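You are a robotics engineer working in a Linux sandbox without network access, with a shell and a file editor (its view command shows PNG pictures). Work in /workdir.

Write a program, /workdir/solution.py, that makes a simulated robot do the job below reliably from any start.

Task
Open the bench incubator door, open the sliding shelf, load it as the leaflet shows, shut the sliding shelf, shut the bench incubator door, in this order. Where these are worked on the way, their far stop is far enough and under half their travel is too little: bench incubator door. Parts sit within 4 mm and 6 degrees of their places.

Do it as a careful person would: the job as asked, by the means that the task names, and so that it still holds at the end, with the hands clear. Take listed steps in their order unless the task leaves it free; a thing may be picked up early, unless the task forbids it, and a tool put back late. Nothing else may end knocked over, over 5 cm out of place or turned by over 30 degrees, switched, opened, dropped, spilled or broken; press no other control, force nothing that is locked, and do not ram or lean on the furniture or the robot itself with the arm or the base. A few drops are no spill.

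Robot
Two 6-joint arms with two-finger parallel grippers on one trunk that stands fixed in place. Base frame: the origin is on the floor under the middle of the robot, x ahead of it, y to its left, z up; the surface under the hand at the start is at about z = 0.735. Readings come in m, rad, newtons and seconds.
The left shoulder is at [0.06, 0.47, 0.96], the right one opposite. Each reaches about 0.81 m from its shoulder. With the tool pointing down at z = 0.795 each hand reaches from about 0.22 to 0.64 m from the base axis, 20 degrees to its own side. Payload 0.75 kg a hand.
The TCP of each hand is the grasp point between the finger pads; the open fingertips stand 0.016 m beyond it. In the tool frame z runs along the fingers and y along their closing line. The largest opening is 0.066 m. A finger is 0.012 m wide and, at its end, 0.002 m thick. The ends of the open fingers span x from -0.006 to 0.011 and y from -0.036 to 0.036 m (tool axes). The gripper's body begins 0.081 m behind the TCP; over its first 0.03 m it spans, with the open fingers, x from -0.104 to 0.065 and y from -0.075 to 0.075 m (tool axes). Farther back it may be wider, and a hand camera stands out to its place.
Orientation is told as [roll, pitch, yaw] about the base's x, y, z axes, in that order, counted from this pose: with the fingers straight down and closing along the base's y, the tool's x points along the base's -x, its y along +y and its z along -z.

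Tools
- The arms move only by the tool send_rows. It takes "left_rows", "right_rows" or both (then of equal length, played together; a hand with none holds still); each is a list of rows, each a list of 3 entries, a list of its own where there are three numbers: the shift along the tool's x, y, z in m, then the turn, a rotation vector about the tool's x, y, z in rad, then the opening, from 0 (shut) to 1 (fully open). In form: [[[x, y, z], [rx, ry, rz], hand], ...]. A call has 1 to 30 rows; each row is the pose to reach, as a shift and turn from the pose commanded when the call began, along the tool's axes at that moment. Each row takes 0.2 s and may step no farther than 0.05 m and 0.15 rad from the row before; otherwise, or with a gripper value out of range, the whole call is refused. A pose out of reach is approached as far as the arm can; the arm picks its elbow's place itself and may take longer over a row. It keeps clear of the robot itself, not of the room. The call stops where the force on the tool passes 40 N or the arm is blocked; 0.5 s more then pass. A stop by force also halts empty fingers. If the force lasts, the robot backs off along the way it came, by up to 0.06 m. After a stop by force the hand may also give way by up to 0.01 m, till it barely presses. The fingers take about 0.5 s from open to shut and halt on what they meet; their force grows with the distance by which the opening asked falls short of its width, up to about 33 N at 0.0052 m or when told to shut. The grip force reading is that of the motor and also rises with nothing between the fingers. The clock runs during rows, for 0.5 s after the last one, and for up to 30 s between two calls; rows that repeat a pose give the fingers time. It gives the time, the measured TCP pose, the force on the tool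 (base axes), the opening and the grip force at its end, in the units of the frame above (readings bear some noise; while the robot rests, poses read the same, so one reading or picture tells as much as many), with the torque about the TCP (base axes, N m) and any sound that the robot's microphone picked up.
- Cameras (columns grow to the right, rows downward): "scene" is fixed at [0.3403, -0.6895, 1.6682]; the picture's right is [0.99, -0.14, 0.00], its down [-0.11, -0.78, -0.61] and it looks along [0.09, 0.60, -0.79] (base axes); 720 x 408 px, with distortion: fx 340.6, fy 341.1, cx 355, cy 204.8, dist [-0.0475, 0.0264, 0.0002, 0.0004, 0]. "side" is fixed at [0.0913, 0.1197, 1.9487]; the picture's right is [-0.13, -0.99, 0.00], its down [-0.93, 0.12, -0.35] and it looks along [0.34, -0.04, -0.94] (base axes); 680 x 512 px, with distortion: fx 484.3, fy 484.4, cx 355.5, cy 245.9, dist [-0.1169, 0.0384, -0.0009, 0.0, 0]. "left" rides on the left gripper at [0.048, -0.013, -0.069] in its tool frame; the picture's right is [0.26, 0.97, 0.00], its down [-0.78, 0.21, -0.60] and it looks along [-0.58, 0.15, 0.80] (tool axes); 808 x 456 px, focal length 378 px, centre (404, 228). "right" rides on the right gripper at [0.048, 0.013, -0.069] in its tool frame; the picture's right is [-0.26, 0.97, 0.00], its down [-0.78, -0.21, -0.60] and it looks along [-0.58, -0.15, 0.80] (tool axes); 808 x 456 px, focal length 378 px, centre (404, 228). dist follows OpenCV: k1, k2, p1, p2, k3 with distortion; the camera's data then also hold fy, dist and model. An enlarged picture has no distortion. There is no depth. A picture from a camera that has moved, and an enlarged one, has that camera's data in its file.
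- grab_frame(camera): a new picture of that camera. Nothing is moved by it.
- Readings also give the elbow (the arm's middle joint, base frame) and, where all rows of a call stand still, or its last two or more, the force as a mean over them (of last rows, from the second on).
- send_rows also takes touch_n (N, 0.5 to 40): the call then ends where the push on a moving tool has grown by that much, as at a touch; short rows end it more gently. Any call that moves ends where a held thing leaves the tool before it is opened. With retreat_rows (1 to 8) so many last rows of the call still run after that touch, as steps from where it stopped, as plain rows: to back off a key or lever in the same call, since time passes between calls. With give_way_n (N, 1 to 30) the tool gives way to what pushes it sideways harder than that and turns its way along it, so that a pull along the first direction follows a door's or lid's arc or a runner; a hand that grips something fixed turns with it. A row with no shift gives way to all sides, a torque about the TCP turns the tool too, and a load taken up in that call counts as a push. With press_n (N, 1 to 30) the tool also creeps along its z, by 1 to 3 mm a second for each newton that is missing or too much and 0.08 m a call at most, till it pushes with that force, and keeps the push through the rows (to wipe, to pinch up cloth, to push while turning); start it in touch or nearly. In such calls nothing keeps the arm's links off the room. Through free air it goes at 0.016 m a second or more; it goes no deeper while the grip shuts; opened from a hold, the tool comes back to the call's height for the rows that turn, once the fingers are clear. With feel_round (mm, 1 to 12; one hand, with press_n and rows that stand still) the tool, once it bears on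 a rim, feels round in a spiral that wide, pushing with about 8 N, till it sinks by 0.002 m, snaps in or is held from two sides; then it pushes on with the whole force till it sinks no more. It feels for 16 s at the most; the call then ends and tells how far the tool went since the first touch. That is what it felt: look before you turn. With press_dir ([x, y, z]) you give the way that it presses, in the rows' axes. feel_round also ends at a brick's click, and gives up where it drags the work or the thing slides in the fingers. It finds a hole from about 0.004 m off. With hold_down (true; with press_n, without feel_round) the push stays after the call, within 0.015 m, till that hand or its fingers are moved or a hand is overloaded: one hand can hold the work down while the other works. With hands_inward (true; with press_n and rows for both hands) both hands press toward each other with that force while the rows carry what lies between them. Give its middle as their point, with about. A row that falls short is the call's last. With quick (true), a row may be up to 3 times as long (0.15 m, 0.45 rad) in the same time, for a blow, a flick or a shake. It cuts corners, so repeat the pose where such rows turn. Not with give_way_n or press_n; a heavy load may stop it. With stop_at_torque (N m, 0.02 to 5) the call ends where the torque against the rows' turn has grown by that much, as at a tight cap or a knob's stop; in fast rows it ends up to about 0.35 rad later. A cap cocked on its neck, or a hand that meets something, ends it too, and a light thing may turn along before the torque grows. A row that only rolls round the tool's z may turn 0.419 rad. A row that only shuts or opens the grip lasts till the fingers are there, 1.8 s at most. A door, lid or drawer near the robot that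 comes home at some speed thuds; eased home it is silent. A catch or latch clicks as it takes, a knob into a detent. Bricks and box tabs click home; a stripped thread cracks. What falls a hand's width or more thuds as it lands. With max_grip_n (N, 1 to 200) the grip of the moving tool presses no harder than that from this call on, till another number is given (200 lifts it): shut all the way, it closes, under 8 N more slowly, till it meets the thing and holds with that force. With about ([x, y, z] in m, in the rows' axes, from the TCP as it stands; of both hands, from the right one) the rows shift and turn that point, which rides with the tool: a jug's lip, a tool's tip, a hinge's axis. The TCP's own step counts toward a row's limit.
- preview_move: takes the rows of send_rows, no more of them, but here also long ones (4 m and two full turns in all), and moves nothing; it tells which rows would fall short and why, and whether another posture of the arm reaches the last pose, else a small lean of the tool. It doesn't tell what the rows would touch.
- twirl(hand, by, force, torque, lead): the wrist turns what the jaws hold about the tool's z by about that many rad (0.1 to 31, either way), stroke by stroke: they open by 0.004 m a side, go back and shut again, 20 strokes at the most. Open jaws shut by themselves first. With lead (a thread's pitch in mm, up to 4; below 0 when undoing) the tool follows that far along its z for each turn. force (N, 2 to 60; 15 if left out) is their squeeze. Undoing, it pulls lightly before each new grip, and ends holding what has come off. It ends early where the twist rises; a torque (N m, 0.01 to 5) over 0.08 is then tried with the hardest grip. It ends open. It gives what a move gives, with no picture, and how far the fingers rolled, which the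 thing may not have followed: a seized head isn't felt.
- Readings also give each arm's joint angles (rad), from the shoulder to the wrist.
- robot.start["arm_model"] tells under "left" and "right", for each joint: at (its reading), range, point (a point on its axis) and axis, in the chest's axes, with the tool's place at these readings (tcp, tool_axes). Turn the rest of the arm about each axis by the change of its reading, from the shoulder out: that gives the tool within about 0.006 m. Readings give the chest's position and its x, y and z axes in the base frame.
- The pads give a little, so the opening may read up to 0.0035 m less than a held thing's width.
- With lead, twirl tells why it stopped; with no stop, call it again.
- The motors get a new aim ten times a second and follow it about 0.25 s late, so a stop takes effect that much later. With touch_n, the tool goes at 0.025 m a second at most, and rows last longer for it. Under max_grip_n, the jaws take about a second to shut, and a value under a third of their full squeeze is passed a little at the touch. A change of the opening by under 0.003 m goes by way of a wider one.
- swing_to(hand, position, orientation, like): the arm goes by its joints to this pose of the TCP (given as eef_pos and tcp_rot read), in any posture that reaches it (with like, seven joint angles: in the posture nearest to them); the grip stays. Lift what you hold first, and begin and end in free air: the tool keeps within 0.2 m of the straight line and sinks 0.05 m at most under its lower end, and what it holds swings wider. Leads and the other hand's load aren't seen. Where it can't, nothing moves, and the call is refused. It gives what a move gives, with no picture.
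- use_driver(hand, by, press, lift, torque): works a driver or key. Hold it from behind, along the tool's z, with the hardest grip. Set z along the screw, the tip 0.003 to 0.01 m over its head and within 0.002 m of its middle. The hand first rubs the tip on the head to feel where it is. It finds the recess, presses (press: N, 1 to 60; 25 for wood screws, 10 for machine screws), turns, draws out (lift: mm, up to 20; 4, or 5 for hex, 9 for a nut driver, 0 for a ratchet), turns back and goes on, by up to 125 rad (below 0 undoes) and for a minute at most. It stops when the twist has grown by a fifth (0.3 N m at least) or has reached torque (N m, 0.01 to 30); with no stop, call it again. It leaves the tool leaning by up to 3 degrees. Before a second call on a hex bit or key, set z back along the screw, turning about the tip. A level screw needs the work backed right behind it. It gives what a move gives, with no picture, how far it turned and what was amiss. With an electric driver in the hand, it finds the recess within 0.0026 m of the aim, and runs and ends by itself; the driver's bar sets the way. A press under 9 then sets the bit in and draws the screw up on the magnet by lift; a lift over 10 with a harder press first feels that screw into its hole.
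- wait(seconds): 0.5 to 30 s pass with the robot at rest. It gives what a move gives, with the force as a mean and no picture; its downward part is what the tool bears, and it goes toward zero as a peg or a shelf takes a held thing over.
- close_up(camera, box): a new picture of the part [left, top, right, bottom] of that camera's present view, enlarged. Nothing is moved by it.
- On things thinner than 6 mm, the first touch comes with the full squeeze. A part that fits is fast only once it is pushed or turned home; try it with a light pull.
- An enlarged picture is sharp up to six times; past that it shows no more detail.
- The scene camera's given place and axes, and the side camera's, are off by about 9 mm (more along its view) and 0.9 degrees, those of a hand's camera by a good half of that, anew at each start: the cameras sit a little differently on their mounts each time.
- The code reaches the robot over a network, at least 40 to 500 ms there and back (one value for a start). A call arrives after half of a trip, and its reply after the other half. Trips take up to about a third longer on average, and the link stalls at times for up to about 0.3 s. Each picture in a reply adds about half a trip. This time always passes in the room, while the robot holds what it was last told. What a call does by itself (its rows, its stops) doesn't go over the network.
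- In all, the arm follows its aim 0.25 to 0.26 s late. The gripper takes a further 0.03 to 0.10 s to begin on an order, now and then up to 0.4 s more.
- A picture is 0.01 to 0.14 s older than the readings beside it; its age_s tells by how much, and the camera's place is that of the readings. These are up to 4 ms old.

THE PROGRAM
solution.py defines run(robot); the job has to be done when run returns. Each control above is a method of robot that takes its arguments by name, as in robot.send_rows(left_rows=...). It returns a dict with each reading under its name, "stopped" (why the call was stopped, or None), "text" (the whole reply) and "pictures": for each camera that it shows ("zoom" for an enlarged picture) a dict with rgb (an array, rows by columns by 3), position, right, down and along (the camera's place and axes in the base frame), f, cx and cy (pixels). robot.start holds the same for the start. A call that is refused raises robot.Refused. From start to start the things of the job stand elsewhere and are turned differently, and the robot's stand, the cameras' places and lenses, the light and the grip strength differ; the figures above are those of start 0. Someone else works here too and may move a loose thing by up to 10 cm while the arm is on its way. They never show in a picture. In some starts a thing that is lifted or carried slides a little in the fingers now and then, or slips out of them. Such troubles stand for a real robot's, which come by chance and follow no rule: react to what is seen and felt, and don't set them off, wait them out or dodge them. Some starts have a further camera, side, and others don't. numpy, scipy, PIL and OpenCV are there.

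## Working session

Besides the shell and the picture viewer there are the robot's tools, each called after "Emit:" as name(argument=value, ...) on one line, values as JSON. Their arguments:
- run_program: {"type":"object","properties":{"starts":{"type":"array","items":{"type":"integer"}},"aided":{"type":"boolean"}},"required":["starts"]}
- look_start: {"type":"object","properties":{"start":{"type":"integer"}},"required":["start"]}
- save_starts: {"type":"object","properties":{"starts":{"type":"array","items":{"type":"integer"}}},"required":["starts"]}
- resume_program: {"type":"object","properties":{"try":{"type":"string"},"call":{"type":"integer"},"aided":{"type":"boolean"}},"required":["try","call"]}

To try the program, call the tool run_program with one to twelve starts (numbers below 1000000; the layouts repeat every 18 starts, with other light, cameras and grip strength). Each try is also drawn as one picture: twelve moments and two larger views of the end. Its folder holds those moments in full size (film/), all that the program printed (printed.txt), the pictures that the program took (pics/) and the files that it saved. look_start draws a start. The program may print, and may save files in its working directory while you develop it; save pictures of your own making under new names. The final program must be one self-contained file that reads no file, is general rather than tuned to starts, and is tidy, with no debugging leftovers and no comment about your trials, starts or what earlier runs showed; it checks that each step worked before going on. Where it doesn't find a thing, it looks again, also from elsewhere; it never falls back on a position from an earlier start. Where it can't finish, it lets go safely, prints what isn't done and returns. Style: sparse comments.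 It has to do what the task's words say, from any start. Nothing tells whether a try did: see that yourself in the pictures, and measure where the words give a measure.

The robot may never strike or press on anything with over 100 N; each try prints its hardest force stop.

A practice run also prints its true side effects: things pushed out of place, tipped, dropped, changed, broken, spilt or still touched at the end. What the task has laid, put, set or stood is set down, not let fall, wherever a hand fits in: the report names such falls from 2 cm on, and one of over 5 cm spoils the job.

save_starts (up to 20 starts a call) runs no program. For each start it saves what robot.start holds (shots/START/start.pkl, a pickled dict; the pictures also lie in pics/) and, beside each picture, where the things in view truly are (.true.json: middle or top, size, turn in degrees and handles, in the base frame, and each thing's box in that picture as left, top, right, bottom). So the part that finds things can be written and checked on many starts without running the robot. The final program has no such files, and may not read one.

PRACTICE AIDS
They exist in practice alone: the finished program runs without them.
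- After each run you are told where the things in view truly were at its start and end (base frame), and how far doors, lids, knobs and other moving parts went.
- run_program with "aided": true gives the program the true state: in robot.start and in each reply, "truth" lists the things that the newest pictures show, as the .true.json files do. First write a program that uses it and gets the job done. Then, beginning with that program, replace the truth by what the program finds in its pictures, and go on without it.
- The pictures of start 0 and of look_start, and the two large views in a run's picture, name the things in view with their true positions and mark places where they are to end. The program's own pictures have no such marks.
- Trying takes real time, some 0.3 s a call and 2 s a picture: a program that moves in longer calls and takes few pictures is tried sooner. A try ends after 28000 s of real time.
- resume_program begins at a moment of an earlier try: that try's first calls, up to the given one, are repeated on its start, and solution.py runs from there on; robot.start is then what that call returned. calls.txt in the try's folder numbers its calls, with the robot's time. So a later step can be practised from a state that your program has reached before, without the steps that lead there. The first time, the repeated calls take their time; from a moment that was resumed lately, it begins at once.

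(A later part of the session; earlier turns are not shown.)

```bash
cd /workdir && cat src/g_plan.py
```

```text
# ---------------------------------------------------------------- planning

ROOMY = 0.012
TOUCHING = 500
DOOR_OPEN, DOOR_ENOUGH, DOOR_SHUT = np.radians([80, 78, 0.8])
SHELF_OUT, SHELF_ENOUGH = 0.201, 0.192
LEVERS = np.array([0.55, 0.5, 0.4, 0.22, 0.22, 0.11])


class Thing:
    def __init__(self, kind, frame):
        self.kind, self.frame = kind, frame
        self.lost = self.seated = False

    @property
    def solid(self):
        return carry(self.frame, self.kind.solid)

    @property
    def fallen(self):
        return self.frame[2, 2] < 0.5

    @property
    def points(self):
        return carry(self.frame, self.kind.edges[::5, 0])


class Bench:
    """Where everything is believed to be."""

    def __init__(self, cabinet):
        self.cabinet = cabinet
        self.angle, self.deck = 0.0, self.deck_at(0)
        self.things, self.tray, self.seen_high = [], join(), 0.0

    def door_at(self, angle):
        return self.cabinet @ flat(-0.0038, -0.17, 0, angle)

    def deck_at(self, out):
        return self.cabinet @ flat(0.1187 - out, 0, TABLE + DECK_HEIGHT - self.cabinet[2, 3])

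    @property
    def out(self):
        return -(inverse(self.deck_at(0)) @ self.deck)[0, 3]

    def bearing(self, tool):
        """The angle of the door at which its handle would be at this hand."""
        x, y = (inverse(self.door_at(0)) @ tool)[:2, 3]
        return np.arctan2(-x, y)

    def on_shelf(self, thing):
        return thing.frame[2, 3] > self.deck[2, 3] - 0.01

    def slide(self, deck):
        for thing in filter(self.on_shelf, self.things):
            thing.frame = deck @ inverse(self.deck) @ thing.frame
        self.deck = deck

    def with_deck(self, deck):
        other = copy.copy(self)
        other.things = [copy.copy(thing) if self.on_shelf(thing) else thing for thing in self.things]
        other.slide(deck)
        return other

    def opened(self, out, angle=DOOR_OPEN):
        later = self.with_deck(self.deck_at(out))
        later.angle = angle
        return later

    def fittings(self):
        return join(carry(self.door_at(self.angle), join(DOOR, DOOR_HANDLE)), carry(self.deck, join(SHELF, SHELF_HANDLE)))

    def furniture(self):
        return join(GROUND, self.tray, carry(self.cabinet, join(ROOM, CABINET)), self.fittings())

    def solids(self, without=None):
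        return join(self.furniture(), *[thing.solid for thing in self.things if thing is not without])

    def fit(self, thing, shots, doubt):
        tilt, spin = 12 * doubt * self.on_shelf(thing), 20 * doubt * (thing.fallen or not thing.kind.round)
        spread = [doubt, doubt, 0.002 + tilt / 25, tilt, tilt, spin]
        fit = thing.kind.fit(thing.frame, shots, spread, self.solids(thing), flat(*thing.frame[:3, 3]))
        dbg('    fit', thing.kind.name, len(shots), round(fit.support, 2), fit.count, fit.change * 1e3, 'off', off(thing.kind, fit.frame))  # DEV
        return fit

    def refit(self, thing, shots, doubt):
        fit = self.fit(thing, shots, doubt)
        if fit.support > GOOD_FIT:
            thing.frame, thing.lost = fit.frame, False
            heights = thing.solid[..., 2].min() - TABLE - np.array([0, TRAY_HEIGHT, DECK_HEIGHT])
            thing.frame[2, 3] -= heights[np.abs(heights) < 0.003].sum()
        return fit.support > GOOD_FIT

    def refit_shelf(self, shots, spread, shifts=(0,)):
        """The shelf's height is known, so what the pictures add to it is noted as their error."""
        guesses = [self.deck @ flat(shift) for shift in shifts]
        for _ in range(2):
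            fit = best_fit(Fit(SHELF_EDGES, deck, shots, spread, self.with_deck(deck).solids()) for deck in guesses)
            guesses = [fit.frame]
        dbg('    shelf', len(shots), round(fit.support, 2), fit.count, (fit.frame - self.deck)[:3, 3] * 1e3, off(None, fit.frame), moving())  # DEV
        if fit.support > POOR_FIT:
            self.seen_high = (fit.frame - self.deck)[2, 3]
            self.slide(shifted(fit.frame, -self.seen_high * UP))
        return fit.support > POOR_FIT

    def misses(self, thing, shot, blockers):
        """Whether a picture has a good view of a thing's place, and the thing is not there."""
        blockers, sight = join(blockers, self.solids(thing)), shot.eye - thing.frame[:3, 3]
        if norm(sight) > 0.3 or unit(sight)[2] < 0.6 or shot.shows(thing.points, blockers).mean() < 0.4:
            return False
        fit = thing.kind.fit(thing.frame, [shot], [0.003, 0.003, 0.002, 0, 0, 0.03], blockers,
                             flat(*thing.frame[:3, 3]))
        if fit.support < GOOD_FIT: dbg('    MISSES?', thing.kind.name, round(fit.support, 2), fit.count, sight, off(thing.kind, thing.frame))  # DEV
        return fit.count > 30 and fit.support < POOR_FIT


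class Seat:
    """A place in the leaflet's load, on the shelf or on what is in another seat."""

    def __init__(self, kind, nest, offset, base=None):
        self.kind, self.nest, self.offset, self.base = kind, NESTS[nest], offset, base
        self.depth = WELL_DEPTH if base else self.nest.height - offset[2, 3]
        self.filled, self.slack = False, flat()

    def frame(self, bench):
        return (self.base.frame(bench) @ self.base.slack if self.base else bench.deck @ self.nest.frame) @ self.offset

    def takes(self, thing, bench):
        """Whether a thing sits flat in this seat, and if so, where within its play."""
        offset = min(inverse(self.frame(bench)) @ thing.frame @ self.kind.turns, key=lambda way: abs(yaw_of(way)))
        errors = (carry(offset, self.kind.solid) - self.kind.solid).reshape(-1, 3)
        dbg('    CHECK', off(self.kind, thing.frame), 'seat', off(self.kind, self.frame(bench)), 'err', errors.mean(0) * 1e3, errors[:, 2].max() * 1e3, thing.lost)  # DEV
        self.filled = thing.seated = not thing.lost and norm(errors.mean(0)[:2]) < 0.003 and errors[:, 2].max() < 0.0045
        if self.filled:
            self.slack = flat(*offset[:2, 3], 0, yaw_of(offset))
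            thing.frame = self.frame(bench) @ self.slack
        return self.filled

    def goal(self, bench):
        """Where a full grip can bring the thing: above the pan's seat there is only room for a pinch."""
        return bench.deck @ PAN_WAY[0] if self.kind is PAN else self.frame(bench)


def leaflet():
    carrier, across = Seat(CARRIER, "carrier", flat()), flat(yaw=np.pi / 2)
    return [Seat(PAN, "pan", across), Seat(LOGGER, "logger", across), carrier,
            *[Seat(DISH, "carrier", flat(*well), carrier) for well in WELLS],
            *[Seat(kind, name, flat(z=0.026 * level)) for name, kind in FLASKS.items() for level in range(3)]]


def shifted(frames, shifts):
    return frames + pose(np.zeros(np.shape(shifts) + (3,)), shifts) * [[1], [1], [1], [0]]


def hazard(arm, tools, gap, world, load=join(), roomy=ROOMY):
    """How risky each pose of the hand is; over TOUCHING where it is out of reach or touches something."""
    q = arm.angles(tools)
    allowed = arm.allows(q)
    result, q = np.full(allowed.shape, 10.0 * TOUCHING), q[allowed]
    costs = 60 * (0.55 - q[:, 4]).clip(0) + 70 * (0.8 - q[:, 2] + arm.crook).clip(0)
    costs += 40 * (0.15 - np.minimum(q - arm.limits[:, 0], arm.limits[:, 1] - q)).clip(0).sum(1)
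    for first in range(0, len(q), 1000):
        solids = arm_solids(arm, q[first:first + 1000], min(gap, SPAN), load)
        room = clearance(solids.reshape(-1, 1, 8, 3), world, roomy).reshape(solids.shape[:2])
        costs[first:first + 1000] += (17 * (1 - room / roomy) ** 3 + TOUCHING * (room < 0.0005)).sum(1)
    result[allowed] = costs
    return result


def way_out(arm, tool, gap, world, length, load=join()):
    """The pose that the roomiest straight move of this length, more or less upward, leads to."""
    ways = unit(np.vstack([UP, -tool[:3, 2], *[np.c_[circle(lean, count=12), np.ones(12)] for lean in (0.3, 0.8, 2)]]))
    tools = shifted(tool, ways[:, None] * np.linspace(0, length, int(length / 0.005))[1:, None])
    return tools[np.argmin(hazard(arm, tools, gap, world, load).mean(1) + 0.7 * (np.arange(len(ways)) > 1)), -1]


def depth_of(kind, frame, world):
    """How far a thing has to rise to be above whatever hems it in."""
    lifts = np.arange(0.004, 0.075, 0.001)
    free = clearance(carry(frame, kind.solid) + lifts[:, None, None, None] * UP, world) > 0.0035
    return lifts[free.argmax()]


def levelled(arm, q, up, wanted):
    """Joint angles with the hand tipped about the wrist, so that its direction up points as wanted."""
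    tool, points, _ = arm.frames(q)
    now = tool[:, :3, :3] @ up
    axis = np.cross(now, wanted)
    spin = unit(axis) * np.arctan2(norm(axis), (now * wanted).sum(1))[:, None]
    rotation = Rotation.from_rotvec(spin).as_matrix() @ tool[:, :3, :3]
    return arm.angles(pose(rotation, points[:, 5] + arm.hand * rotation[..., 2]))


class Roadmap:
    """Legs through free air between two sets of joint angles. A load, whose upward axis is up, stays level."""

    def __init__(self, arm, ends, gap, world, load=join(), up=None):
        self.arm, self.ends, self.gap, self.world, self.load, self.up = arm, np.array(ends), gap, world, load, up
        self.at_ends = self.room(self.ends)

    def room(self, q):
        return clearance(arm_solids(self.arm, q, self.gap, self.load), self.world, 0.03)

    def free(self, q, margin):
        near_ends = (self.at_ends - 0.001 + 0.07 * norm((q[:, None] - self.ends) * LEVERS)).min(1)
        return self.arm.allows(q, 0.06) & (self.room(q) > np.minimum(margin, near_ends))

    def leg(self, first, last):
        share = np.linspace(0, 1, 3 + int(norm((last - first) * LEVERS) / 0.008))[:, None]
        q = first + share * (last - first)
        if self.up is None:
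            return q
        ups = self.arm.forward([first, last])[:, :3, :3] @ self.up
        return levelled(self.arm, q, self.up, unit(ups[0] + share * (ups[1] - ups[0])))

    def stops(self, count, daring):
        share = RANDOM.uniform(-1.5, 2.5, (count, 1)).clip(0, 1)
        noise = RANDOM.normal(size=(count, 6)) / LEVERS * RANDOM.choice([0, 0.2, 1], (count, 1)) * daring
        tools = self.arm.forward(self.ends[0] + share * (self.ends[1] - self.ends[0]) + noise)
        q = self.arm.angles(shifted(tools, RANDOM.uniform(0, (1.06 - tools[:, 2, 3:]).clip(0.03)) * UP))
        return q if self.up is None else levelled(self.arm, q, self.up, UP)

    def search(self, nodes, margin):
        costs = norm((nodes[:, None] - nodes) * LEVERS) + 0.1
        legs = {}
        for _ in range(2000):
            before, chain = dijkstra(costs, indices=1, return_predecessors=True)[1], [0]
            while before[chain[-1]] >= 0:
                chain.append(before[chain[-1]])
            for a, b in itertools.pairwise(chain):
                if (a, b) not in legs:
                    q = self.leg(nodes[a], nodes[b])
                    if (np.abs(np.diff(q, axis=0)).max() > 0.25 or not self.free(q[::6], margin).all()
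                            or not self.free(q, margin).all()):
                        costs[a, b] = costs[b, a] = 0
                        break
                    legs[a, b] = q
            else:
                return [legs[pair] for pair in itertools.pairwise(chain)]
        return []

    def exits(self, end, stops, margin):
        """Corners of ways from an end to some of the stops, found by growing branches toward them."""
        branches, found = [[end]], []
        for number, stop in enumerate(stops):
            branch = min(branches[:1 + number % 3 * len(stops)], key=lambda way: norm((way[-1] - stop) * LEVERS))
            q = self.leg(branch[-1], stop)
            free = self.free(q[:20], margin)
            free = self.free(q, margin) if free.all() else free
            if free.all():
                found.append(branch[1:] + [stop])
                if len(found) == 4:
                    break
            elif free.argmin() > 3:
                branches.append(branch + [q[free.argmin() - 2]])
        return [corner for way in found for corner in way]

    def legs(self):
        legs = self.search(self.ends, 0.02)
        for margin, daring in ((0.02, 0.05), (0.015, 0.1), (0.011, 0.07), (0.008, 0.15), (0.005, 0.1)):
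            if legs:
                break
            stops = self.stops(200, daring)
            stops = stops[self.free(stops, margin)]
            exits = [self.exits(end, stops[30:], margin) for end in self.ends]
            if all(exits):
                legs = self.search(np.vstack([self.ends, *exits, stops[:30]]), margin)
        if not legs:
            raise Retry(f"no free way for the {self.arm.name} arm")
        return legs


def hold_costs(kind, holds, frames, world, seated=False):
    """The hazard of each hold (arm, grasp) at each frame, for each of the thing's equal turns."""
    frames, costs = frames[..., None, :, :] @ kind.turns, []
    for arm, grasp in holds:
        tools = frames @ grasp.tool
        cost = hazard(arm, tools, grasp.ajar if seated else grasp.wide, world)
        usable = cost < TOUCHING
        if not seated:
            cost[usable] += np.max([hazard(arm, shifted(tools[usable], lift * UP), grasp.width, world).clip(0, most)
                                    for lift, most in ((0.015, 200), (0.035, 100), (0.06, 60))], 0)
        costs.append(cost)
    return np.array(costs)


def in_the_open(kind, spots, world):
    """At which spots a thing can be lifted straight up, clear of everything."""
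    solids = kind.solid @ np.swapaxes(spots[:, None, :3, :3], 2, 3) + spots[:, None, None, :3, 3]
    return np.all([clearance(solids + lift * UP, world) > 0.013 for lift in (0.016, 0.05, 0.08, 0.11)], 0)


def free_spots(kind, world, lie):
    yaws = np.arange(0, 2 * np.pi / (len(kind.turns) if abs(lie[2, 2]) > 0.5 else 1) - 0.01, np.pi / 8)
    spots = np.array([flat(x, y, TABLE, yaw) for x in np.r_[0.235:0.3:0.01, 0.315:0.56:0.02]
                      for y in np.arange(-0.5, 0.66, 0.025) for yaw in yaws])[::1 if abs(lie[2, 2]) > 0.5 else 5] @ lie
    spots = spots[(spots[:, 0, :3] @ kind.solid.reshape(-1, 3).T).min(1) + spots[:, 0, 3] > 0.21]
    return spots[in_the_open(kind, spots, world)]


def from_above(kind, lie, tool):
    """Whether a hand that holds a thing so stays off the floor with the thing in this lie."""
    return any(carry(frame, PALM)[..., 2].min() > 0.006 for frame in lie @ kind.turns @ tool)


class Move:
    """One carry: which arm takes the thing, how, and to which spot on the table (None: to its goal)."""

    def __init__(self, cost, thing, hold, spot=None):
        self.cost, self.thing, (self.arm, self.grasp), self.spot = cost, thing, hold, spot


class Router:
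    """Ways to bring a thing to a goal, directly or by setting it down for another hold."""

    def __init__(self, arms, thing, goal, now, later, keep_clear=join()):
        self.thing, self.goal, self.keep_clear = thing, goal, keep_clear
        self.now, self.later = now.solids(thing), later.solids(thing)
        self.holds = list(itertools.product(arms, thing.kind.grasps))
        self.own = np.array([grasp.cost for _, grasp in self.holds])
        self.here = hold_costs(thing.kind, self.holds, thing.frame, self.now).min(1)
        self.there = 2 * hold_costs(thing.kind, self.holds, goal, self.later, True).min(1)
        self.there += [20 * (arm.side < 0) for arm, _ in self.holds]

    def direct(self):
        costs = self.here + self.own + self.there
        return Move(costs.min(), self.thing, self.holds[costs.argmin()])

    def best_at(self, spots, costs, world):
        order = np.argsort(costs.reshape(2, -1))[:, :5] + [[0], [len(costs) // 2]]
        order = order[costs[order] <= max(TOUCHING, costs.min())]
        totals = hold_costs(self.thing.kind, [self.holds[k] for k in order], spots, world).min(2) + costs[order, None]
        return totals.min(0), order[totals.argmin(0)]

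    def barred(self, lie):
        return np.array([0 if from_above(self.thing.kind, lie, grasp.tool) else TOUCHING for _, grasp in self.holds])

    def relay(self, lie=flat()):
        spots = free_spots(self.thing.kind, join(self.now, self.thing.solid, self.keep_clear), lie)
        first, choice = self.best_at(spots, self.here + self.own + self.barred(lie), self.now)
        first += 15 + 10 * (norm((spots - self.thing.frame)[:, :2, 3]) + norm((spots - self.goal)[:, :2, 3]))
        usable = first <= max(TOUCHING, first.min())
        spots, first, choice = spots[usable], first[usable], choice[usable]
        placer = self.holds[self.there.argmin()][0]
        for onward in (self.there, self.there.min() + np.array([80 if arm is placer else 160 for arm, _ in self.holds])):
            costs = first + self.best_at(spots, onward + self.own, self.later)[0]
            if costs.min() < TOUCHING:
                break
        return Move(costs.min(), self.thing, self.holds[choice[costs.argmin()]], spots[costs.argmin()])

    def righting(self):
        """The carry that leaves a fallen thing nearest to upright, and fit for the next quarter turn."""
        lies = self.thing.kind.lies
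        for lie in [lie for lie in lies if lie[2, 2] > self.thing.frame[2, 2] - 0.6]:
            self.there = self.barred(lie) + self.barred(lies[int(lie[2, 2] < -0.5)])
            move = self.relay(lie)
            if move.cost < TOUCHING:
                break
        return move
```

```bash
cd /workdir && cat src/h_hand.py src/z_dev.py
```

```text
# ---------------------------------------------------------------- handling

HOVER = 0.006
GAZES = np.array([about(2, yaw) @ about(1, lean) @ about(0, roll) @ DOWN for yaw in np.arange(16) * np.pi / 8
                  for lean in (-0.7, -0.35, 0, 0.3, 0.6) for roll in (-0.35, 0, 0.35)])


class Hand(Arm):
    """An arm that knows the bench and handles the things on it."""

    def __init__(self, link, name):
        super().__init__(link, name)
        self.rest = flat(0.27, self.side * 0.45, 1.05) @ pose(DOWN)
        self.bench = self.other = self.thing = self.held = self.grasp = None

    @property
    def load(self):
        return carry(self.held, self.thing.kind.solid) if self.thing else join()

    @property
    def width(self):
        return self.grasp.width if self.thing else self.opening

    @property
    def world(self):
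        return self.bench.solids(self.thing)

    def park(self):
        if norm((self.tool - self.rest)[:3, 3]) > 0.02:
            self.travel(self.rest)

    def travel(self, tool):
        if tool is not self.rest:
            self.other.park()
        self.trim = np.zeros(6)
        up, pace = (tool[2, :3], 0.03) if self.thing else (None, 0.04)
        for leg in Roadmap(self, [self.aimed, self.angles(tool)], self.width, self.world, self.load, up).legs():
            self.follow(leg[1:], pace)

    def clear_of(self, tool, length):
        return way_out(self, tool, self.width, self.world, length, self.load)

    def back_off(self, length):
        self.line(self.clear_of(self.forward(self.aimed), length), 0.012)

    def views(self, points, without=None, distances=(0.17, 0.22, 0.28)):
        """Pictures of these points, each from another side."""
        sight = carry(self.mount, np.outer(distances, unit(np.array([0, -0.3, 1]))))
        tools = np.concatenate([pose(GAZES, points.mean(0) - GAZES @ reach) for reach in sight])
        tools = tools[hazard(self, tools, SPAN, self.world, roomy=0.03) < 1]
        blockers, sights = self.bench.solids(without), (tools @ self.mount)[:, :3, 3] - points.mean(0)
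        shown = np.array([copy.copy(self.open_shot).stand(tool).shows(points, blockers).mean() for tool in tools])
        merit = shown + 0.7 * unit(sights)[:, 2] - norm(sights) + RANDOM.normal(0, 0.02, len(tools))
        while (shown > 0.15).any():
            effort = norm((self.angles(tools) - self.aimed) * LEVERS)
            best = np.argmax(merit - 0.4 * effort + (shown > 0.15) * 100)
            self.travel(tools[best])
            if self.opening < SPAN:
                self.grip(SPAN)
            yield self.watch()
            shown[best] = 0
            merit -= 0.5 * np.exp(-(norm(unit(sights) - unit(sights[best])) / 0.4) ** 2)

    def watch(self):
        """Take a picture, and note which of the things that it should show are gone."""
        shot = self.look()
        blockers = carry(shot.tool, self.load)
        for thing in self.bench.things:
            if thing is not self.thing and not thing.seated and not thing.lost:
                thing.lost = self.bench.misses(thing, shot, blockers)
        return shot

    def find_again(self, thing):
        """Look at a thing where it is believed to be."""
        for shot in itertools.islice(self.views(thing.points, thing), 3):
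            if self.bench.refit(thing, [shot], 0.008):
                return shot
        thing.lost = True
        raise Retry(f"the {thing.kind.name} is not where it was")

    def reach(self, tool, tolerance=0.002):
        self.line(tool, 0.012)
        for _ in range(3):
            dbg('      reach', (self.tool - tool)[:3, 3] * 1e3)  # DEV
            if norm((self.tool - tool)[:3, 3]) < tolerance:
                return
            self.correct()
        if norm((self.tool - tool)[:3, 3]) > 0.006:
            raise Retry(f"something is in the way of the {self.name} hand")

    def approach(self, thing, grasp):
        """Bring the open hand close to a thing, and see that it is still there."""
        for _ in range(2):
            shots, kind = [self.find_again(thing)], thing.kind
            costs = hold_costs(kind, [(self, grasp)], thing.frame, self.bench.solids(thing))
            thing.frame, self.opening = thing.frame @ kind.turns[costs.argmin()], grasp.wide
            self.travel(self.clear_of(thing.frame @ grasp.tool, 0.035))
            shots.append(self.watch())
            if thing.lost:
                raise Retry(f"the {kind.name} has moved")
            if self.bench.fit(thing, shots[1:], 0.003).support > POOR_FIT + 0.05:
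                break
        self.bench.refit(thing, shots, 0.003)

    def pick(self, thing, grasp):
        self.approach(thing, grasp)
        kind, world, hold = thing.kind, self.bench.solids(thing), grasp.tool
        thing.lost = True
        self.reach(thing.frame @ hold)
        self.grip(0)
        dbg('    gripped', kind.name, self.gap, grasp.width)  # DEV
        if not grasp.holds(self.gap):
            self.grip(grasp.wide)
            raise Retry(f"the grip missed the {kind.name}")
        slip = inverse(self.tool) @ thing.frame @ hold
        self.held = twist(np.r_[slip[:3, 3] * [1, 0, 1], rotvec(slip[:3, :3]) * [0, 1, 0]]) @ inverse(hold)
        self.thing, self.grasp, thing.lost = thing, grasp, False
        self.trim, self.aimed = np.zeros(6), self.q
        if self.bench.on_shelf(thing):
            self.line(shifted(self.tool, max(depth_of(kind, thing.frame, world) + 0.004, 0.02) * UP), 0.008)
        else:
            self.back_off(0.025)
        self.see_load()

    def see_load(self):
        """Measure how the thing lies between the fingers."""
        if not self.grasp.holds(self.gap):
            raise Retry(f"the {self.thing.kind.name} slipped out")
        shot = self.watch()
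        fit = self.grasp.fit(self.thing.kind, shot, self.held, self.world)
        dbg('    load', self.thing.kind.name, round(fit.support, 2), fit.count, fit.change * 1e3, self.gap, off(self.thing.kind, fit.frame))  # DEV
        if fit.support > GOOD_FIT:
            self.held = inverse(shot.tool) @ fit.frame

    def suited(self, frames):
        """That one of the frames, in any of the load's equal turns, which gives the hand most room."""
        frames = (frames[..., None, :, :] @ self.thing.kind.turns).reshape(-1, 4, 4)
        costs = hazard(self, frames @ inverse(self.held), self.grasp.ajar, self.world)
        return frames[np.argmin(costs + 10 * norm((frames - self.tool)[:, :3, 3]))]

    def bring(self, frame, height):
        """Carry the load to where a short straight move leads to this height above a frame."""
        near = self.clear_of(self.holding_at(frame, height), 0.025)
        self.back_off(0.02)
        self.travel(near)
        self.see_load()

    def holding_at(self, frame, lift=0.0):
        tool = shifted(frame @ inverse(self.held), lift * UP)
        q = self.angles(tool)
        if not self.allows(q, 0.06) or clearance(arm_solids(self, q[None], self.width), self.world)[0] < -0.002:
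            raise Retry(f"the hand has no room to set the {self.thing.kind.name} down as it is held")
        return tool

    def above(self, frame):
        return (self.tool - frame @ inverse(self.held))[2, 3]

    def set_down(self, frames, leeway=0.011):
        thing, frame = self.thing, self.suited(frames)
        height = depth_of(thing.kind, frame, self.world) + 0.002
        self.bring(frame, height)
        self.line(self.holding_at(frame, height), 0.008)
        for press in (0.001, 0.003):
            self.line(self.holding_at(frame, -press), 0.005)
            if self.above(frame) < 0.001:
                break
        dbg('    down', self.above(frame) * 1e3)  # DEV
        if self.above(frame) > leeway:
            raise Retry(f"the {thing.kind.name} met something on its way down")
        if frame[2, 3] < TABLE + 0.04:
            self.held = inverse(self.tool) @ shifted(self.tool @ self.held, -self.above(frame) * UP)
        self.release(self.grasp.wide, 0.035)
        thing.frame[:3, :3] = about(2, yaw_of(thing.frame @ inverse(frame))) @ frame[:3, :3]

    def highest(self, frame, held):
        """How far the load is above a frame, with what it has given way in the fingers since it was held so."""
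        self.see_load()
        rise = carry(self.tool @ (self.held - held), self.thing.kind.solid)[..., 2].max()
        dbg('    highest', (self.tool @ held - frame)[:3, 3] * 1e3, rise * 1e3)  # DEV
        return (self.tool - frame @ inverse(held))[2, 3] + rise

    def insert(self, middle, depth):
        """Lower the load, which is just above its seat, between guides of this depth."""
        mouth = max(depth - 0.003, 0.6 * depth)
        for x, y in ((0, 0), (0, 0), (-1, 0), (1, 0), (0, 1), (0, -1)):
            frame = flat(0.0014 * x, 0.0014 * y) @ middle
            self.reach(self.holding_at(frame, depth + HOVER), 0.003)
            self.see_load()
            if norm(rotvec((inverse(self.tool) @ self.holding_at(frame))[:3, :3])) > 0.03:
                self.reach(self.holding_at(frame, depth + HOVER), 0.003)
            held = self.held
            self.aim(self.holding_at(frame, depth - 0.001), held[:3, 3])
            self.dip(self.holding_at(frame, max(depth - 0.01, -0.003))[2, 3])
            height = self.highest(frame, held)
            if height > mouth and depth < 0.0073:
                self.stir()
                height = self.highest(frame, held)
            if 0.0025 < height < mouth:
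                self.line(self.holding_at(frame, -0.002), 0.008)
                height = self.highest(frame, held)
            if height < np.clip(mouth, 0.0036, 0.004 + 0.1 * depth):
                return self.release(self.grasp.ajar, 0.035 + depth)
        raise Retry(f"the {self.thing.kind.name} does not go into its place")

    def release(self, opening, length):
        self.relax()
        if self.thing:
            self.thing.frame, self.thing = self.tool @ self.held, None
        self.grip(opening)
        self.back_off(length)

    def recover(self):
        """Get clear after a mishap, and set down what is still in the hand."""
        self.trim = np.zeros(6)
        self.relax()
        if self.thing and not self.grasp.holds(self.gap):
            self.thing.lost = True
            self.release(self.grasp.ajar, 0.03)
        elif self.thing:
            self.back_off(0.03)
            self.see_load()
            kind = self.thing.kind
            lie = max(kind.lies, key=lambda lie: from_above(kind, lie, inverse(self.held)))
            self.set_down(free_spots(kind, join(self.world, carry(self.tool, self.load)), lie), 0.022)
        elif clearance(arm_solids(self, self.q[None], self.width), self.world)[0] < ROOMY:
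            self.back_off(0.035)

    def let_go(self):
        """Lower the load where it is, till something bears it, and release it."""
        if self.thing:
            with contextlib.suppress(Retry):
                while (self.tool - self.forward(self.aimed))[2, 3] < 0.005:
                    self.line(shifted(self.forward(self.aimed), -0.004 * UP))
            self.release(self.grasp.ajar, 0.04)


import glob, os, pickle, time, traceback
_run = run
_DBG = []
_S = dict(base=0, step=0, truth=[], job=None, t=0)
def dbg(*a):
    with open('dbg.txt', 'a') as f, np.printoptions(precision=1, suppress=True, linewidth=200, legacy='1.25'):
        print(f'[{_S["base"] + len(_DBG)}]', *[round(float(x), 4) if isinstance(x, float) else x for x in a], file=f)
def _to_truth():
    c = _S['job'].bench.cabinet
    return flat(0.51, round(c[1, 3] / 0.05) * 0.05, c[2, 3]) @ inverse(c)
def off(kind, frame):
    if not _S['truth'] or not _S['job'].bench: return ''
    F = _to_truth() @ frame
    if kind is None:
        o = [t['now'] for t in _S['truth'] if t['name'] == 'sliding shelf']
        return (F[:3, 3] - [0.6287 - o[0], round(F[1, 3] / 0.05) * 0.05, 0.823]) * 1e3 if o else ''
    T = [t for t in _S['truth'] if 'size' in t and 'centre' in t and t['name'].split()[-1] == kind.name.split()[-1]]
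    if not T: return ''
    P = kind.solid.reshape(-1, 3); c = carry(F, (P.min(0) + P.max(0)) / 2); t = min(T, key=lambda t: norm(c - t['centre']))
    yaw = np.radians(t['yaw'] + 90 * (kind.name[-5:] in ('flask', 'rrier')))
    return f"{((c - t['centre']) * 1e3).round(1).tolist()} {0 if kind.round else np.degrees(wrap(yaw_of(F) - yaw, np.pi)):.1f}deg tilt{t['tilt']}"
def moving(): return [t['now'] for t in _S['truth'] if 'now' in t]
def say(m): dbg('  MOVE', m.thing.kind.name, m.arm.name, round(m.cost), m.grasp.args, m.thing.frame[:2, 3] * 1e3, None if m.spot is None else (m.spot[:2, 3] * 1e3, round(float(yaw_of(m.spot)), 2)))
def checkpoint(job, name):
    job.left.link.call('wait', seconds=0.5)
    dbg('==== STEP', _S['step'], name, 't', _S['t'], 'cpu', round(time.process_time()))
    b = job.bench
    if b:
        pickle.dump({a.name: (a.offsets, a.mount, a.given_mount) for a in job.hands}, open('cal.pkl', 'wb'))
        pickle.dump(dict(step=_S['step'], bench={k: v for k, v in vars(b).items() if k != 'things'}, things=[(t.kind.name, t.frame) for t in b.things],
                         seats=[int(np.argmin([norm((t.frame - s.frame(b))[:3, 3]) + (t.kind is not s.kind) for t in b.things])) if s.filled else None for s in job.seats], loader=job.loader.name, drawn=job.drawn,
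                         hands=[{k: getattr(h, k) for k in ('offsets', 'mount', 'given_mount', 'opening')} for h in job.hands], start=_S['start']),
                    open(f'state_{_S["base"] + len(_DBG)}_{_S["t"]}.pkl', 'wb'))
    _S['step'] += 1
def restore(job, steps):
    _S['job'] = job; st = _S.get('state')
    if st:
        b = job.bench = job.left.bench = job.right.bench = Bench(st['bench']['cabinet']); vars(b).update(st['bench'])
        b.things = [Thing({k.name: k for k in STOCK}[n], f) for n, f in st['things']]
        for s, i in zip(job.seats, st['seats']):
            if i is not None: s.takes(b.things[i], b)
        job.loader = getattr(job, st.get('loader', 'left')); job.drawn = st.get('drawn', job.drawn)
        job.left.link.call('wait', seconds=0.5)
        for h, v in zip(job.hands, st['hands']): vars(h).update(v); h.aimed = h.q; h.open_shot = h.look()
        _S['step'] = st['step']
    steps = steps[_S['step']:globals().get('LAST_STEP')]
    return experiment(job, steps) or [] if 'experiment' in globals() else steps
def _strip(r):
    r = dict(r); r['pictures'] = {c: {a: b for a, b in p.items() if a != 'rgb'} for c, p in r.get('pictures', {}).items()}
    return r
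class _Spy:
    def __init__(s, robot):
        s._r = robot; s.start = robot.start; s.Refused = robot.Refused; s.last = _strip(robot.start)
        if robot.start.get('time_s', 1) > 0:
            f = min(sorted(glob.glob('/workdir/runs/*_' + os.getcwd().split('_')[-1] + '/state_*.pkl'))[::-1], key=lambda f: abs(float(f[:-4].split('_')[-1]) - robot.start['time_s']))
            _S['base'] = int(f.split('_')[-2]); _S['state'] = pickle.load(open(f, 'rb')); s.start = _S['state']['start']; dbg('resumed', f, robot.start['time_s'])
        _S['start'] = _strip(s.start)
    def __getattr__(s, name):
        def f(**k):
            try: r = getattr(s._r, name)(**k)
            except s.Refused as e:
                _DBG.append(dict(name=name, args=k, reply={'pictures': {}}, read=s.last)); dbg('REFUSED', name, e); raise
            if 'time_s' in r: s.last = _strip(r); _S['t'] = r['time_s']
            if r.get('truth'): _S['truth'] = r['truth']
            _DBG.append(dict(name=name, args=k, reply=_strip(r), read=s.last))
            odd = [l for l in r['text'].split('\n') if not l.startswith(('time_s', 'left_', 'right_', 'chest', 'left joints', 'right joints', 'taken', 'head pan', 'stops so far')) and 'times; it has' not in l]
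            if odd: dbg('REPLY', odd)
            return r
        return f
def run(robot):
    try: _run(_Spy(robot)); checkpoint(_S['job'], 'END')
    except Exception:
        dbg(traceback.format_exc()); print("CRASH")
    finally:
        dbg('cpu', time.process_time(), 'MB', __import__('resource').getrusage(0).ru_maxrss // 1024)
        pickle.dump((_S['start'], _DBG), open('log.pkl', 'wb'))
```

```bash
cd /workdir && cat src/i_job.py
```

```text
# ---------------------------------------------------------------- the job

SURVEY = ((0.33, 0.99, 1.2, 0.15), (0.29, 1.04, 0.1, -0.4), (0.26, 0.95, -0.4, 0.0),
          (0.37, 1.04, -1.4, -0.15), (0.42, 1.05, -2.7, 0.15))
DOOR_HOLD = flat(-0.047, 0.31, 0.179) @ pose(DOWN) @ flat(-PAD)
SHELF_HOLD = flat(-0.108, 0.031, 0.0245) @ pose(about(1, -0.9) @ DOWN) @ flat(-PAD, 0, -0.008)
RELAY_AREA = block((-310, -150), (-170, 200), (0, 16))
SEARCH_PLACES = np.array(list(itertools.product((0.3, 0.48), np.arange(-0.5, 0.6, 0.18))))


class Job:
    def __init__(self, robot):
        link = Link(robot)
        self.hands = self.left, self.right = Hand(link, "left"), Hand(link, "right")
        self.left.other, self.right.other = self.right, self.left
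        self.bench, self.seats, self.shots = None, leaflet(), []
        self.loader, self.drawn = self.left, SHELF_ENOUGH

    def sweep(self):
        shots = []
        self.right.follow(self.right.angles(self.right.rest), 0.045)
        for hand in self.hands:
            for row, y in enumerate((0.01, 0.15, 0.29, 0.43)):
                for x, z, yaw, lean in SURVEY[::(-1) ** (row + 1)]:
                    q = hand.angles(flat(x, hand.side * y, z, hand.side * (yaw + 0.2 * row - 0.3))
                                    @ pose(about(1, lean) @ DOWN))
                    if hand.allows(q, 0.04):
                        hand.follow(q, 0.045)
                        shots.append(hand.look())
            hand.follow(hand.angles(hand.rest), 0.045)
        return shots

    def survey(self):
        self.shots += self.sweep()
        calibration = Calibration(self.hands, self.shots)
        bench = self.take_stock()
        calibration.level([(thing.kind.edges, thing.frame, TABLE + thing.kind.raised) for thing in bench.things],
                          bench.furniture())
        bench = self.take_stock()
        flasks = join(*[thing.solid for thing in bench.things if thing.kind.raised]).reshape(-1, 3) * 1000
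        bench.tray = block(*np.c_[flasks.min(0) - 20, flasks.max(0) + 20][:2], (0, flasks[:, 2].min()))
        self.bench = self.left.bench = self.right.bench = bench

    def take_stock(self):
        cabinet = find_cabinet(self.shots)
        if cabinet is None:
            raise Retry("the incubator was not found")
        bench = Bench(cabinet)
        for kind, count in STOCK.items():
            fits = spot(kind, self.shots, TABLE + kind.raised, bench.furniture(), most=count + 1)
            fits.sort(key=lambda fit: -fit.support)
            dbg('found', kind.name, [(round(float(f.score), 2), round(float(f.support), 2)) for f in fits])  # DEV
            if len(fits) < count or fits[count - 1].support < GOOD_FIT:
                raise Retry(f"not every {kind.name} was found")
            bench.things += [Thing(kind, fit.frame) for fit in fits[:count]]
        return bench

    def swing_door(self, hand, angles):
        """Lead the door by its handle through these angles, till it stays behind or its catch has taken."""
        bench = self.bench
        hand.opening = 0.036
        hold = bench.door_at(bench.angle) @ DOOR_HOLD
        hand.travel(shifted(hold, 0.06 * UP))
        hand.reach(hold)
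        hand.grip(0)
        start, clicks = bench.angle - bench.bearing(hand.tool), hand.link.clicks
        try:
            if not 0.008 < hand.gap < 0.015:
                raise Retry("the grip missed the door's handle")
            for before, angle in itertools.pairwise([bench.angle, *angles]):
                arc = [bench.door_at(step) @ DOOR_HOLD for step in np.linspace(before, angle, 12)[1:]]
                hand.follow(hand.angles(arc), 0.012)
                dbg('   door', np.degrees([angle, start + bench.bearing(hand.tool)]), hand.force)  # DEV
                lag = (angle - start - bench.bearing(hand.tool)) * np.sign(angle - before)
                if (lag > 0.013 and angle != angles[0]) or (hand.link.clicks > clicks and angle < 0.003):
                    break
        finally:
            bench.angle = start + bench.bearing(hand.tool)
            hand.release(0.036, 0.05)
            self.see_door(hand)

    def see_door(self, hand):
        bench = self.bench
        frame = bench.door_at(bench.angle)
        for shot in itertools.islice(hand.views(carry(frame, DOOR_EDGES[DOOR_EDGES[:, 0, 1] > 0.2, 0])), 3):
            fit = Fit(DOOR_EDGES, frame, [shot], [0, 0, 0, 0, 0, 0.06], bench.solids())
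            dbg('   see door', round(fit.support, 2), fit.count, np.degrees([bench.angle, bench.angle + fit.change[5]]), moving())  # DEV
            if fit.support > GOOD_FIT:
                bench.angle += fit.change[5]
                return

    def halfway(self):
        """The angle of the door at which its handle is as near to one arm as to the other."""
        return min(np.linspace(0.3, 1.2, 30), key=lambda angle: abs((self.bench.door_at(angle) @ DOOR_HOLD)[1, 3]))

    def bring_door(self, angles):
        """Swing the door to these angles, each arm doing its own part of the way."""
        halfway, way = self.halfway(), 1 if angles[0] > 1.2 else -1
        first, second = self.hands[::way]
        if (halfway - self.bench.angle) * way > 0.1:
            self.swing_door(first, [halfway])
        if abs(angles[0] - halfway) > 0.1:
            self.swing_door(second, angles)

    def open_door(self):
        self.bring_door(np.radians(np.arange(78, 96, 0.7)))
        if self.bench.angle < DOOR_ENOUGH:
            raise Retry("the door is not open far enough")

    def shut_door(self):
        if self.bench.angle > DOOR_SHUT:
            self.bring_door(np.radians(np.arange(1.5, -3, -0.7)))
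        if self.bench.angle > DOOR_SHUT:
            raise Retry("the door is not shut")

    def slide_shelf(self, places):
        """Lead the shelf by its handle through these places, till it meets a stop. Tells whether it did."""
        bench, hand = self.bench, self.left
        self.hand_shelf_to(hand)
        hand.opening = 0.03
        hold = bench.deck @ SHELF_HOLD
        hand.travel(hold @ flat(z=-0.05))
        hand.reach(hold)
        hand.grip(0)
        start, forces = hand.tool[0, 3], []
        try:
            if not 0.005 < hand.gap < 0.013:
                raise Retry("the grip missed the shelf's handle")
            for place in places:
                hand.line(bench.deck @ flat(bench.out - place) @ SHELF_HOLD, 0.008)
                forces.append(hand.force)
                dbg('   shelf', place, bench.out + start - hand.tool[0, 3], hand.force)  # DEV
                if norm(forces[-1] - forces[0]) > 9:
                    return True
            return False
        finally:
            bench.slide(bench.deck @ flat(hand.tool[0, 3] - start))
            hand.release(0.03, 0.045)
            self.see_shelf()

    def see_shelf(self):
        bench, spread = self.bench, [0.012, 0.005, 0.004, 0, 0, 0.012]
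        if bench.out < 0.05:
            return
        shots = list(itertools.islice(self.loader.views(carry(bench.deck, SHELF_EDGES[::20, 0] + 0.002 * UP)), 3))
        if not bench.refit_shelf(shots, spread):
            bench.refit_shelf(shots, spread, np.arange(-0.016, bench.out + 0.008, 0.016))

    def hand_shelf_to(self, hand):
        """The arms differ by a few millimetres, so the one that works at the shelf measures it itself."""
        if hand is not self.loader:
            self.loader = hand
            self.see_shelf()

    def open_shelf(self):
        for enough in (SHELF_ENOUGH, SHELF_ENOUGH - 0.008):
            self.slide_shelf(SHELF_OUT + np.array([-0.008, -0.003, 0.001]))
            if self.bench.out > enough:
                self.drawn = self.bench.out
                return
        raise Retry("the shelf is not out far enough")

    def shut_shelf(self):
        if self.bench.out > 0.002:
            home = self.slide_shelf(np.arange(0.006, -0.02, -0.002))
            if not home or self.bench.out > 0.006:
                raise Retry("the shelf is not shut")

    def loose(self, *kinds):
        return [thing for kind in kinds for thing in self.bench.things if thing.kind is kind and not thing.seated]

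    def carry_out(self, move):
        say(move)  # DEV
        if move.cost > TOUCHING:
            raise Retry(f"there is no way to move the {move.thing.kind.name}")
        if move.spot is None or move.spot[2, 3] > TABLE + 0.04:
            self.hand_shelf_to(move.arm)
        move.arm.pick(move.thing, move.grasp)
        if move.spot is not None:
            move.arm.set_down(move.spot)
            self.seek_lost()

    def goal_of(self, thing, bench):
        return next(seat for seat in self.seats if seat.kind is thing.kind and not seat.filled).goal(bench)

    def make_room(self):
        """Move aside what the open door and shelf would cover, unless that is easier once the door is open."""
        bench, later = self.bench, self.bench.opened(SHELF_OUT)
        keep_clear = join(later.fittings(), carry(bench.cabinet, RELAY_AREA))
        self.tidy()
        for thing in [thing for thing in self.loose(*STOCK) if not bench.on_shelf(thing)] * 2:
            goal = self.goal_of(thing, later)
            if (in_the_open(thing.kind, thing.frame[None], keep_clear)[0]
                    and (thing.kind.raised or Router(self.hands, thing, goal, later, later).here.min() < 40)):
                continue
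            move, put_off = (Router(self.hands, thing, goal, now, later, keep_clear).relay()
                             for now in (bench, bench.opened(0)))
            if move.cost < min(TOUCHING, put_off.cost + 20):
                self.carry_out(move)
            elif put_off.cost < TOUCHING:
                keep_clear = join(keep_clear, carry(put_off.spot, thing.kind.solid))

    def next_move(self, seat):
        """The best carry toward filling a seat. What lies astray on the shelf is dealt with first."""
        bench = self.bench
        astray = [thing for thing in self.loose(*STOCK) if bench.on_shelf(thing)]
        for thing in astray:
            if thing.kind is not seat.kind:
                return Router(self.hands, thing, self.goal_of(thing, bench), bench, bench).relay()
        if astray and seat.kind is PAN:
            return Move(0, astray[0], (self.left, PAN_PINCH))
        routers = [Router(self.hands, thing, seat.goal(bench), bench, bench) for thing in astray or self.loose(seat.kind)]
        move = min((router.direct() for router in routers), key=lambda move: move.cost)
        if seat.kind is PAN:
            move.spot = seat.goal(bench)
        if move.cost > min(TOUCHING, routers[0].there.min() + 40):
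            move = min([move] + [router.relay() for router in routers], key=lambda move: move.cost)
        return move

    def uncover(self, thing):
        """Take away what keeps the hands from a thing: shelf, door, or else its nearest neighbour."""
        bench = self.bench
        ways = ((0.055, DOOR_OPEN), (0.055, self.halfway()), (0.025, 0.3))
        costs = [Router(self.hands, thing, thing.frame, bench.opened(*way), bench).here.min() for way in ways]
        dbg('   UNCOVER', thing.kind.name, costs)  # DEV
        neighbours = [other for other in self.loose(*STOCK) if other is not thing]
        if min(costs) < TOUCHING:
            out, angle = ways[np.argmin(costs + np.array([0, 30, 60]))]
            self.slide_shelf([out])
            if angle < DOOR_OPEN:
                self.bring_door([angle])
        elif neighbours:
            other = min(neighbours, key=lambda other: clearance(other.solid[None], thing.solid, 0.2)[0])
            around = carry(thing.frame, block((-130, 130), (-130, 130), (0, 16)))
            self.carry_out(Router(self.hands, other, self.goal_of(other, bench), bench, bench, around).relay())

    def tidy(self):
        """Find what is lost, and stand up what has fallen over."""
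        for _ in range(8):
            self.seek_lost()
            thing = next((thing for thing in self.bench.things if thing.fallen), None)
            if thing is None:
                return
            move = Router(self.hands, thing, self.goal_of(thing, self.bench), self.bench, self.bench).righting()
            if move.cost > TOUCHING:
                self.uncover(thing)
            else:
                self.carry_out(move)
        raise Mishap(f"the {thing.kind.name} cannot be stood up again")

    def reopen(self):
        self.tidy()
        if self.bench.angle < DOOR_ENOUGH:
            self.make_room()
            self.open_door()
        if self.bench.out < self.drawn - 0.007:
            self.make_room()
            self.open_shelf()

    def fill(self, seat):
        for _ in range(10):
            self.reopen()
            if self.check(seat):
                return
            self.reopen()
            move = self.next_move(seat)
            if move.cost > TOUCHING and not self.bench.on_shelf(move.thing):
                self.uncover(move.thing)
                continue
            self.carry_out(move)
            if move.spot is None:
                hand, frame = move.arm, move.arm.suited(seat.frame(self.bench))
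                if seat.kind is PAN:
                    self.thread_pan(frame)
                else:
                    hand.bring(frame, seat.depth + HOVER)
                hand.insert(frame, seat.depth)
        raise Mishap(f"the {seat.kind.name} does not get into its place")

    def review(self):
        """The wells are shallow, so the dishes are looked at once more when everything is loaded."""
        for seat in self.seats:
            if seat.kind is DISH:
                self.fill(seat)

    def thread_pan(self, frame):
        """Take the pinched pan, just above the guides, behind the posts to its seat."""
        hand, deck = self.left, self.bench.deck
        start = flat(*hand.thing.frame[:2, 3], deck[2, 3], yaw_of(hand.thing.frame))
        for stop in [start, *[stop for stop in deck @ PAN_WAY[1:] if stop[1, 3] < start[1, 3] + 0.03], frame]:
            for _ in range(3):
                hand.reach(hand.holding_at(stop, 0.019), 0.003)
                hand.see_load()
                if carry(hand.tool, hand.load)[..., 2].min() > deck[2, 3] + 0.014:
                    break
            else:
                raise Retry("the pan hangs too low")

    def check(self, seat):
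        """Look whether the thing that is at a seat sits in it."""
        bench = self.bench
        for thing in bench.things:
            if thing.kind is seat.kind and norm((thing.frame - seat.frame(bench))[:3, 3]) < 0.012:
                views, shots = self.loader.views(thing.points, thing), []
                for _ in range(2):
                    shots += itertools.islice(views, 2)
                    bench.refit_shelf(shots, [0.006, 0, 0.004, 0, 0, 0])
                    fit = thing.kind.fit_leaning(thing.frame, shots, bench.solids(thing))
                    dbg('    check', round(fit.support, 2), fit.count, fit.change * 1e3)  # DEV
                    thing.lost = fit.support < POOR_FIT
                    if not thing.lost:
                        thing.frame = shifted(fit.frame, -bench.seen_high * UP)
                    if seat.takes(thing, bench):
                        return True
        return False

    def seek_lost(self):
        for thing in self.bench.things * 2:
            if thing.lost:
                self.seek(thing)

    def seek(self, thing):
        """Look for a thing, first where it was last and then all over the bench."""
        bench, kind, last = self.bench, thing.kind, thing.frame[:2, 3]
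        others = join(*[other.solid for other in bench.things if not other.lost])
        blockers, taken = join(bench.furniture(), others), join(bench.fittings(), others)
        for place in [last, *sorted(SEARCH_PLACES, key=lambda place: norm(place - last))] * 2:
            hand = self.left if place[1] > bench.cabinet[1, 3] - 0.12 else self.right
            points = np.c_[circle(0.05, *place, 12), np.full(12, TABLE + 0.03)]
            shots = list(itertools.islice(hand.views(np.vstack([points, points + 0.07 * UP]), thing, (0.24, 0.3)), 4))
            for shot, other in itertools.product(shots, bench.things):
                if other.kind is kind and not other.lost and shot.shows(other.points).any():
                    shot.blank(other.points)
            fits = sightings(kind, shots, blockers, place + [[-0.16], [0.16]])
            fits = [fit for fit in fits if fit.support > GOOD_FIT and fit.count > 80
                    and clearance(carry(fit.frame, kind.solid)[None], taken)[0] > -0.005]
            dbg('   SEEK', kind.name, place * 1e3, len(shots), [(f.frame[:3, 3] * 1e3, round(float(f.support), 2), f.count, off(kind, f.frame)) for f in fits])  # DEV
            if fits:
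                thing.frame, thing.lost = max(fits, key=lambda fit: fit.support * fit.count ** 0.7).frame, False
                return
        raise Mishap(f"the {kind.name} cannot be found")

    def clear_hands(self):
        for hand in self.hands:
            hand.recover()
        for hand in self.hands:
            hand.park()

    def give_up(self):
        if self.bench and self.insist(self.clear_hands):
            for hand in self.hands:
                with contextlib.suppress(Retry):
                    hand.let_go()

    def steps(self):
        return [("looking over the bench", self.survey), ("making room for the door", self.make_room),
                ("opening the door", self.open_door), ("making room for the shelf", self.make_room),
                ("opening the shelf", self.open_shelf),
                *[(f"loading one {seat.kind.name}", lambda seat=seat: self.fill(seat)) for seat in self.seats],
                ("checking the dishes", self.review), ("shutting the shelf", self.shut_shelf),
                ("shutting the door", self.shut_door), ("clearing the hands", self.clear_hands)]

    def insist(self, step):
        """Do a step, getting clear and starting afresh after each mishap. Returns the last one if it never works."""
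        mishap = None
        for _ in range(7):
            try:
                if mishap and self.bench:
                    for hand in self.hands:
                        hand.recover()
                    self.see_shelf()
                return step()
            except Retry as latest:
                mishap = latest
                dbg('!!!! RETRY', mishap)  # DEV
            except Mishap as latest:
                return latest
        return mishap


def run(robot):
    job = Job(robot)
    steps = job.steps()
    steps = restore(job, steps)  # DEV
    for number, (name, step) in enumerate(steps):
        checkpoint(job, name)  # DEV
        mishap = job.insist(step)
        if mishap:
            job.give_up()
            print(f"Stopped while {name}: {mishap}. Not done:", ", ".join(name for name, _ in steps[number:]))
            return
```

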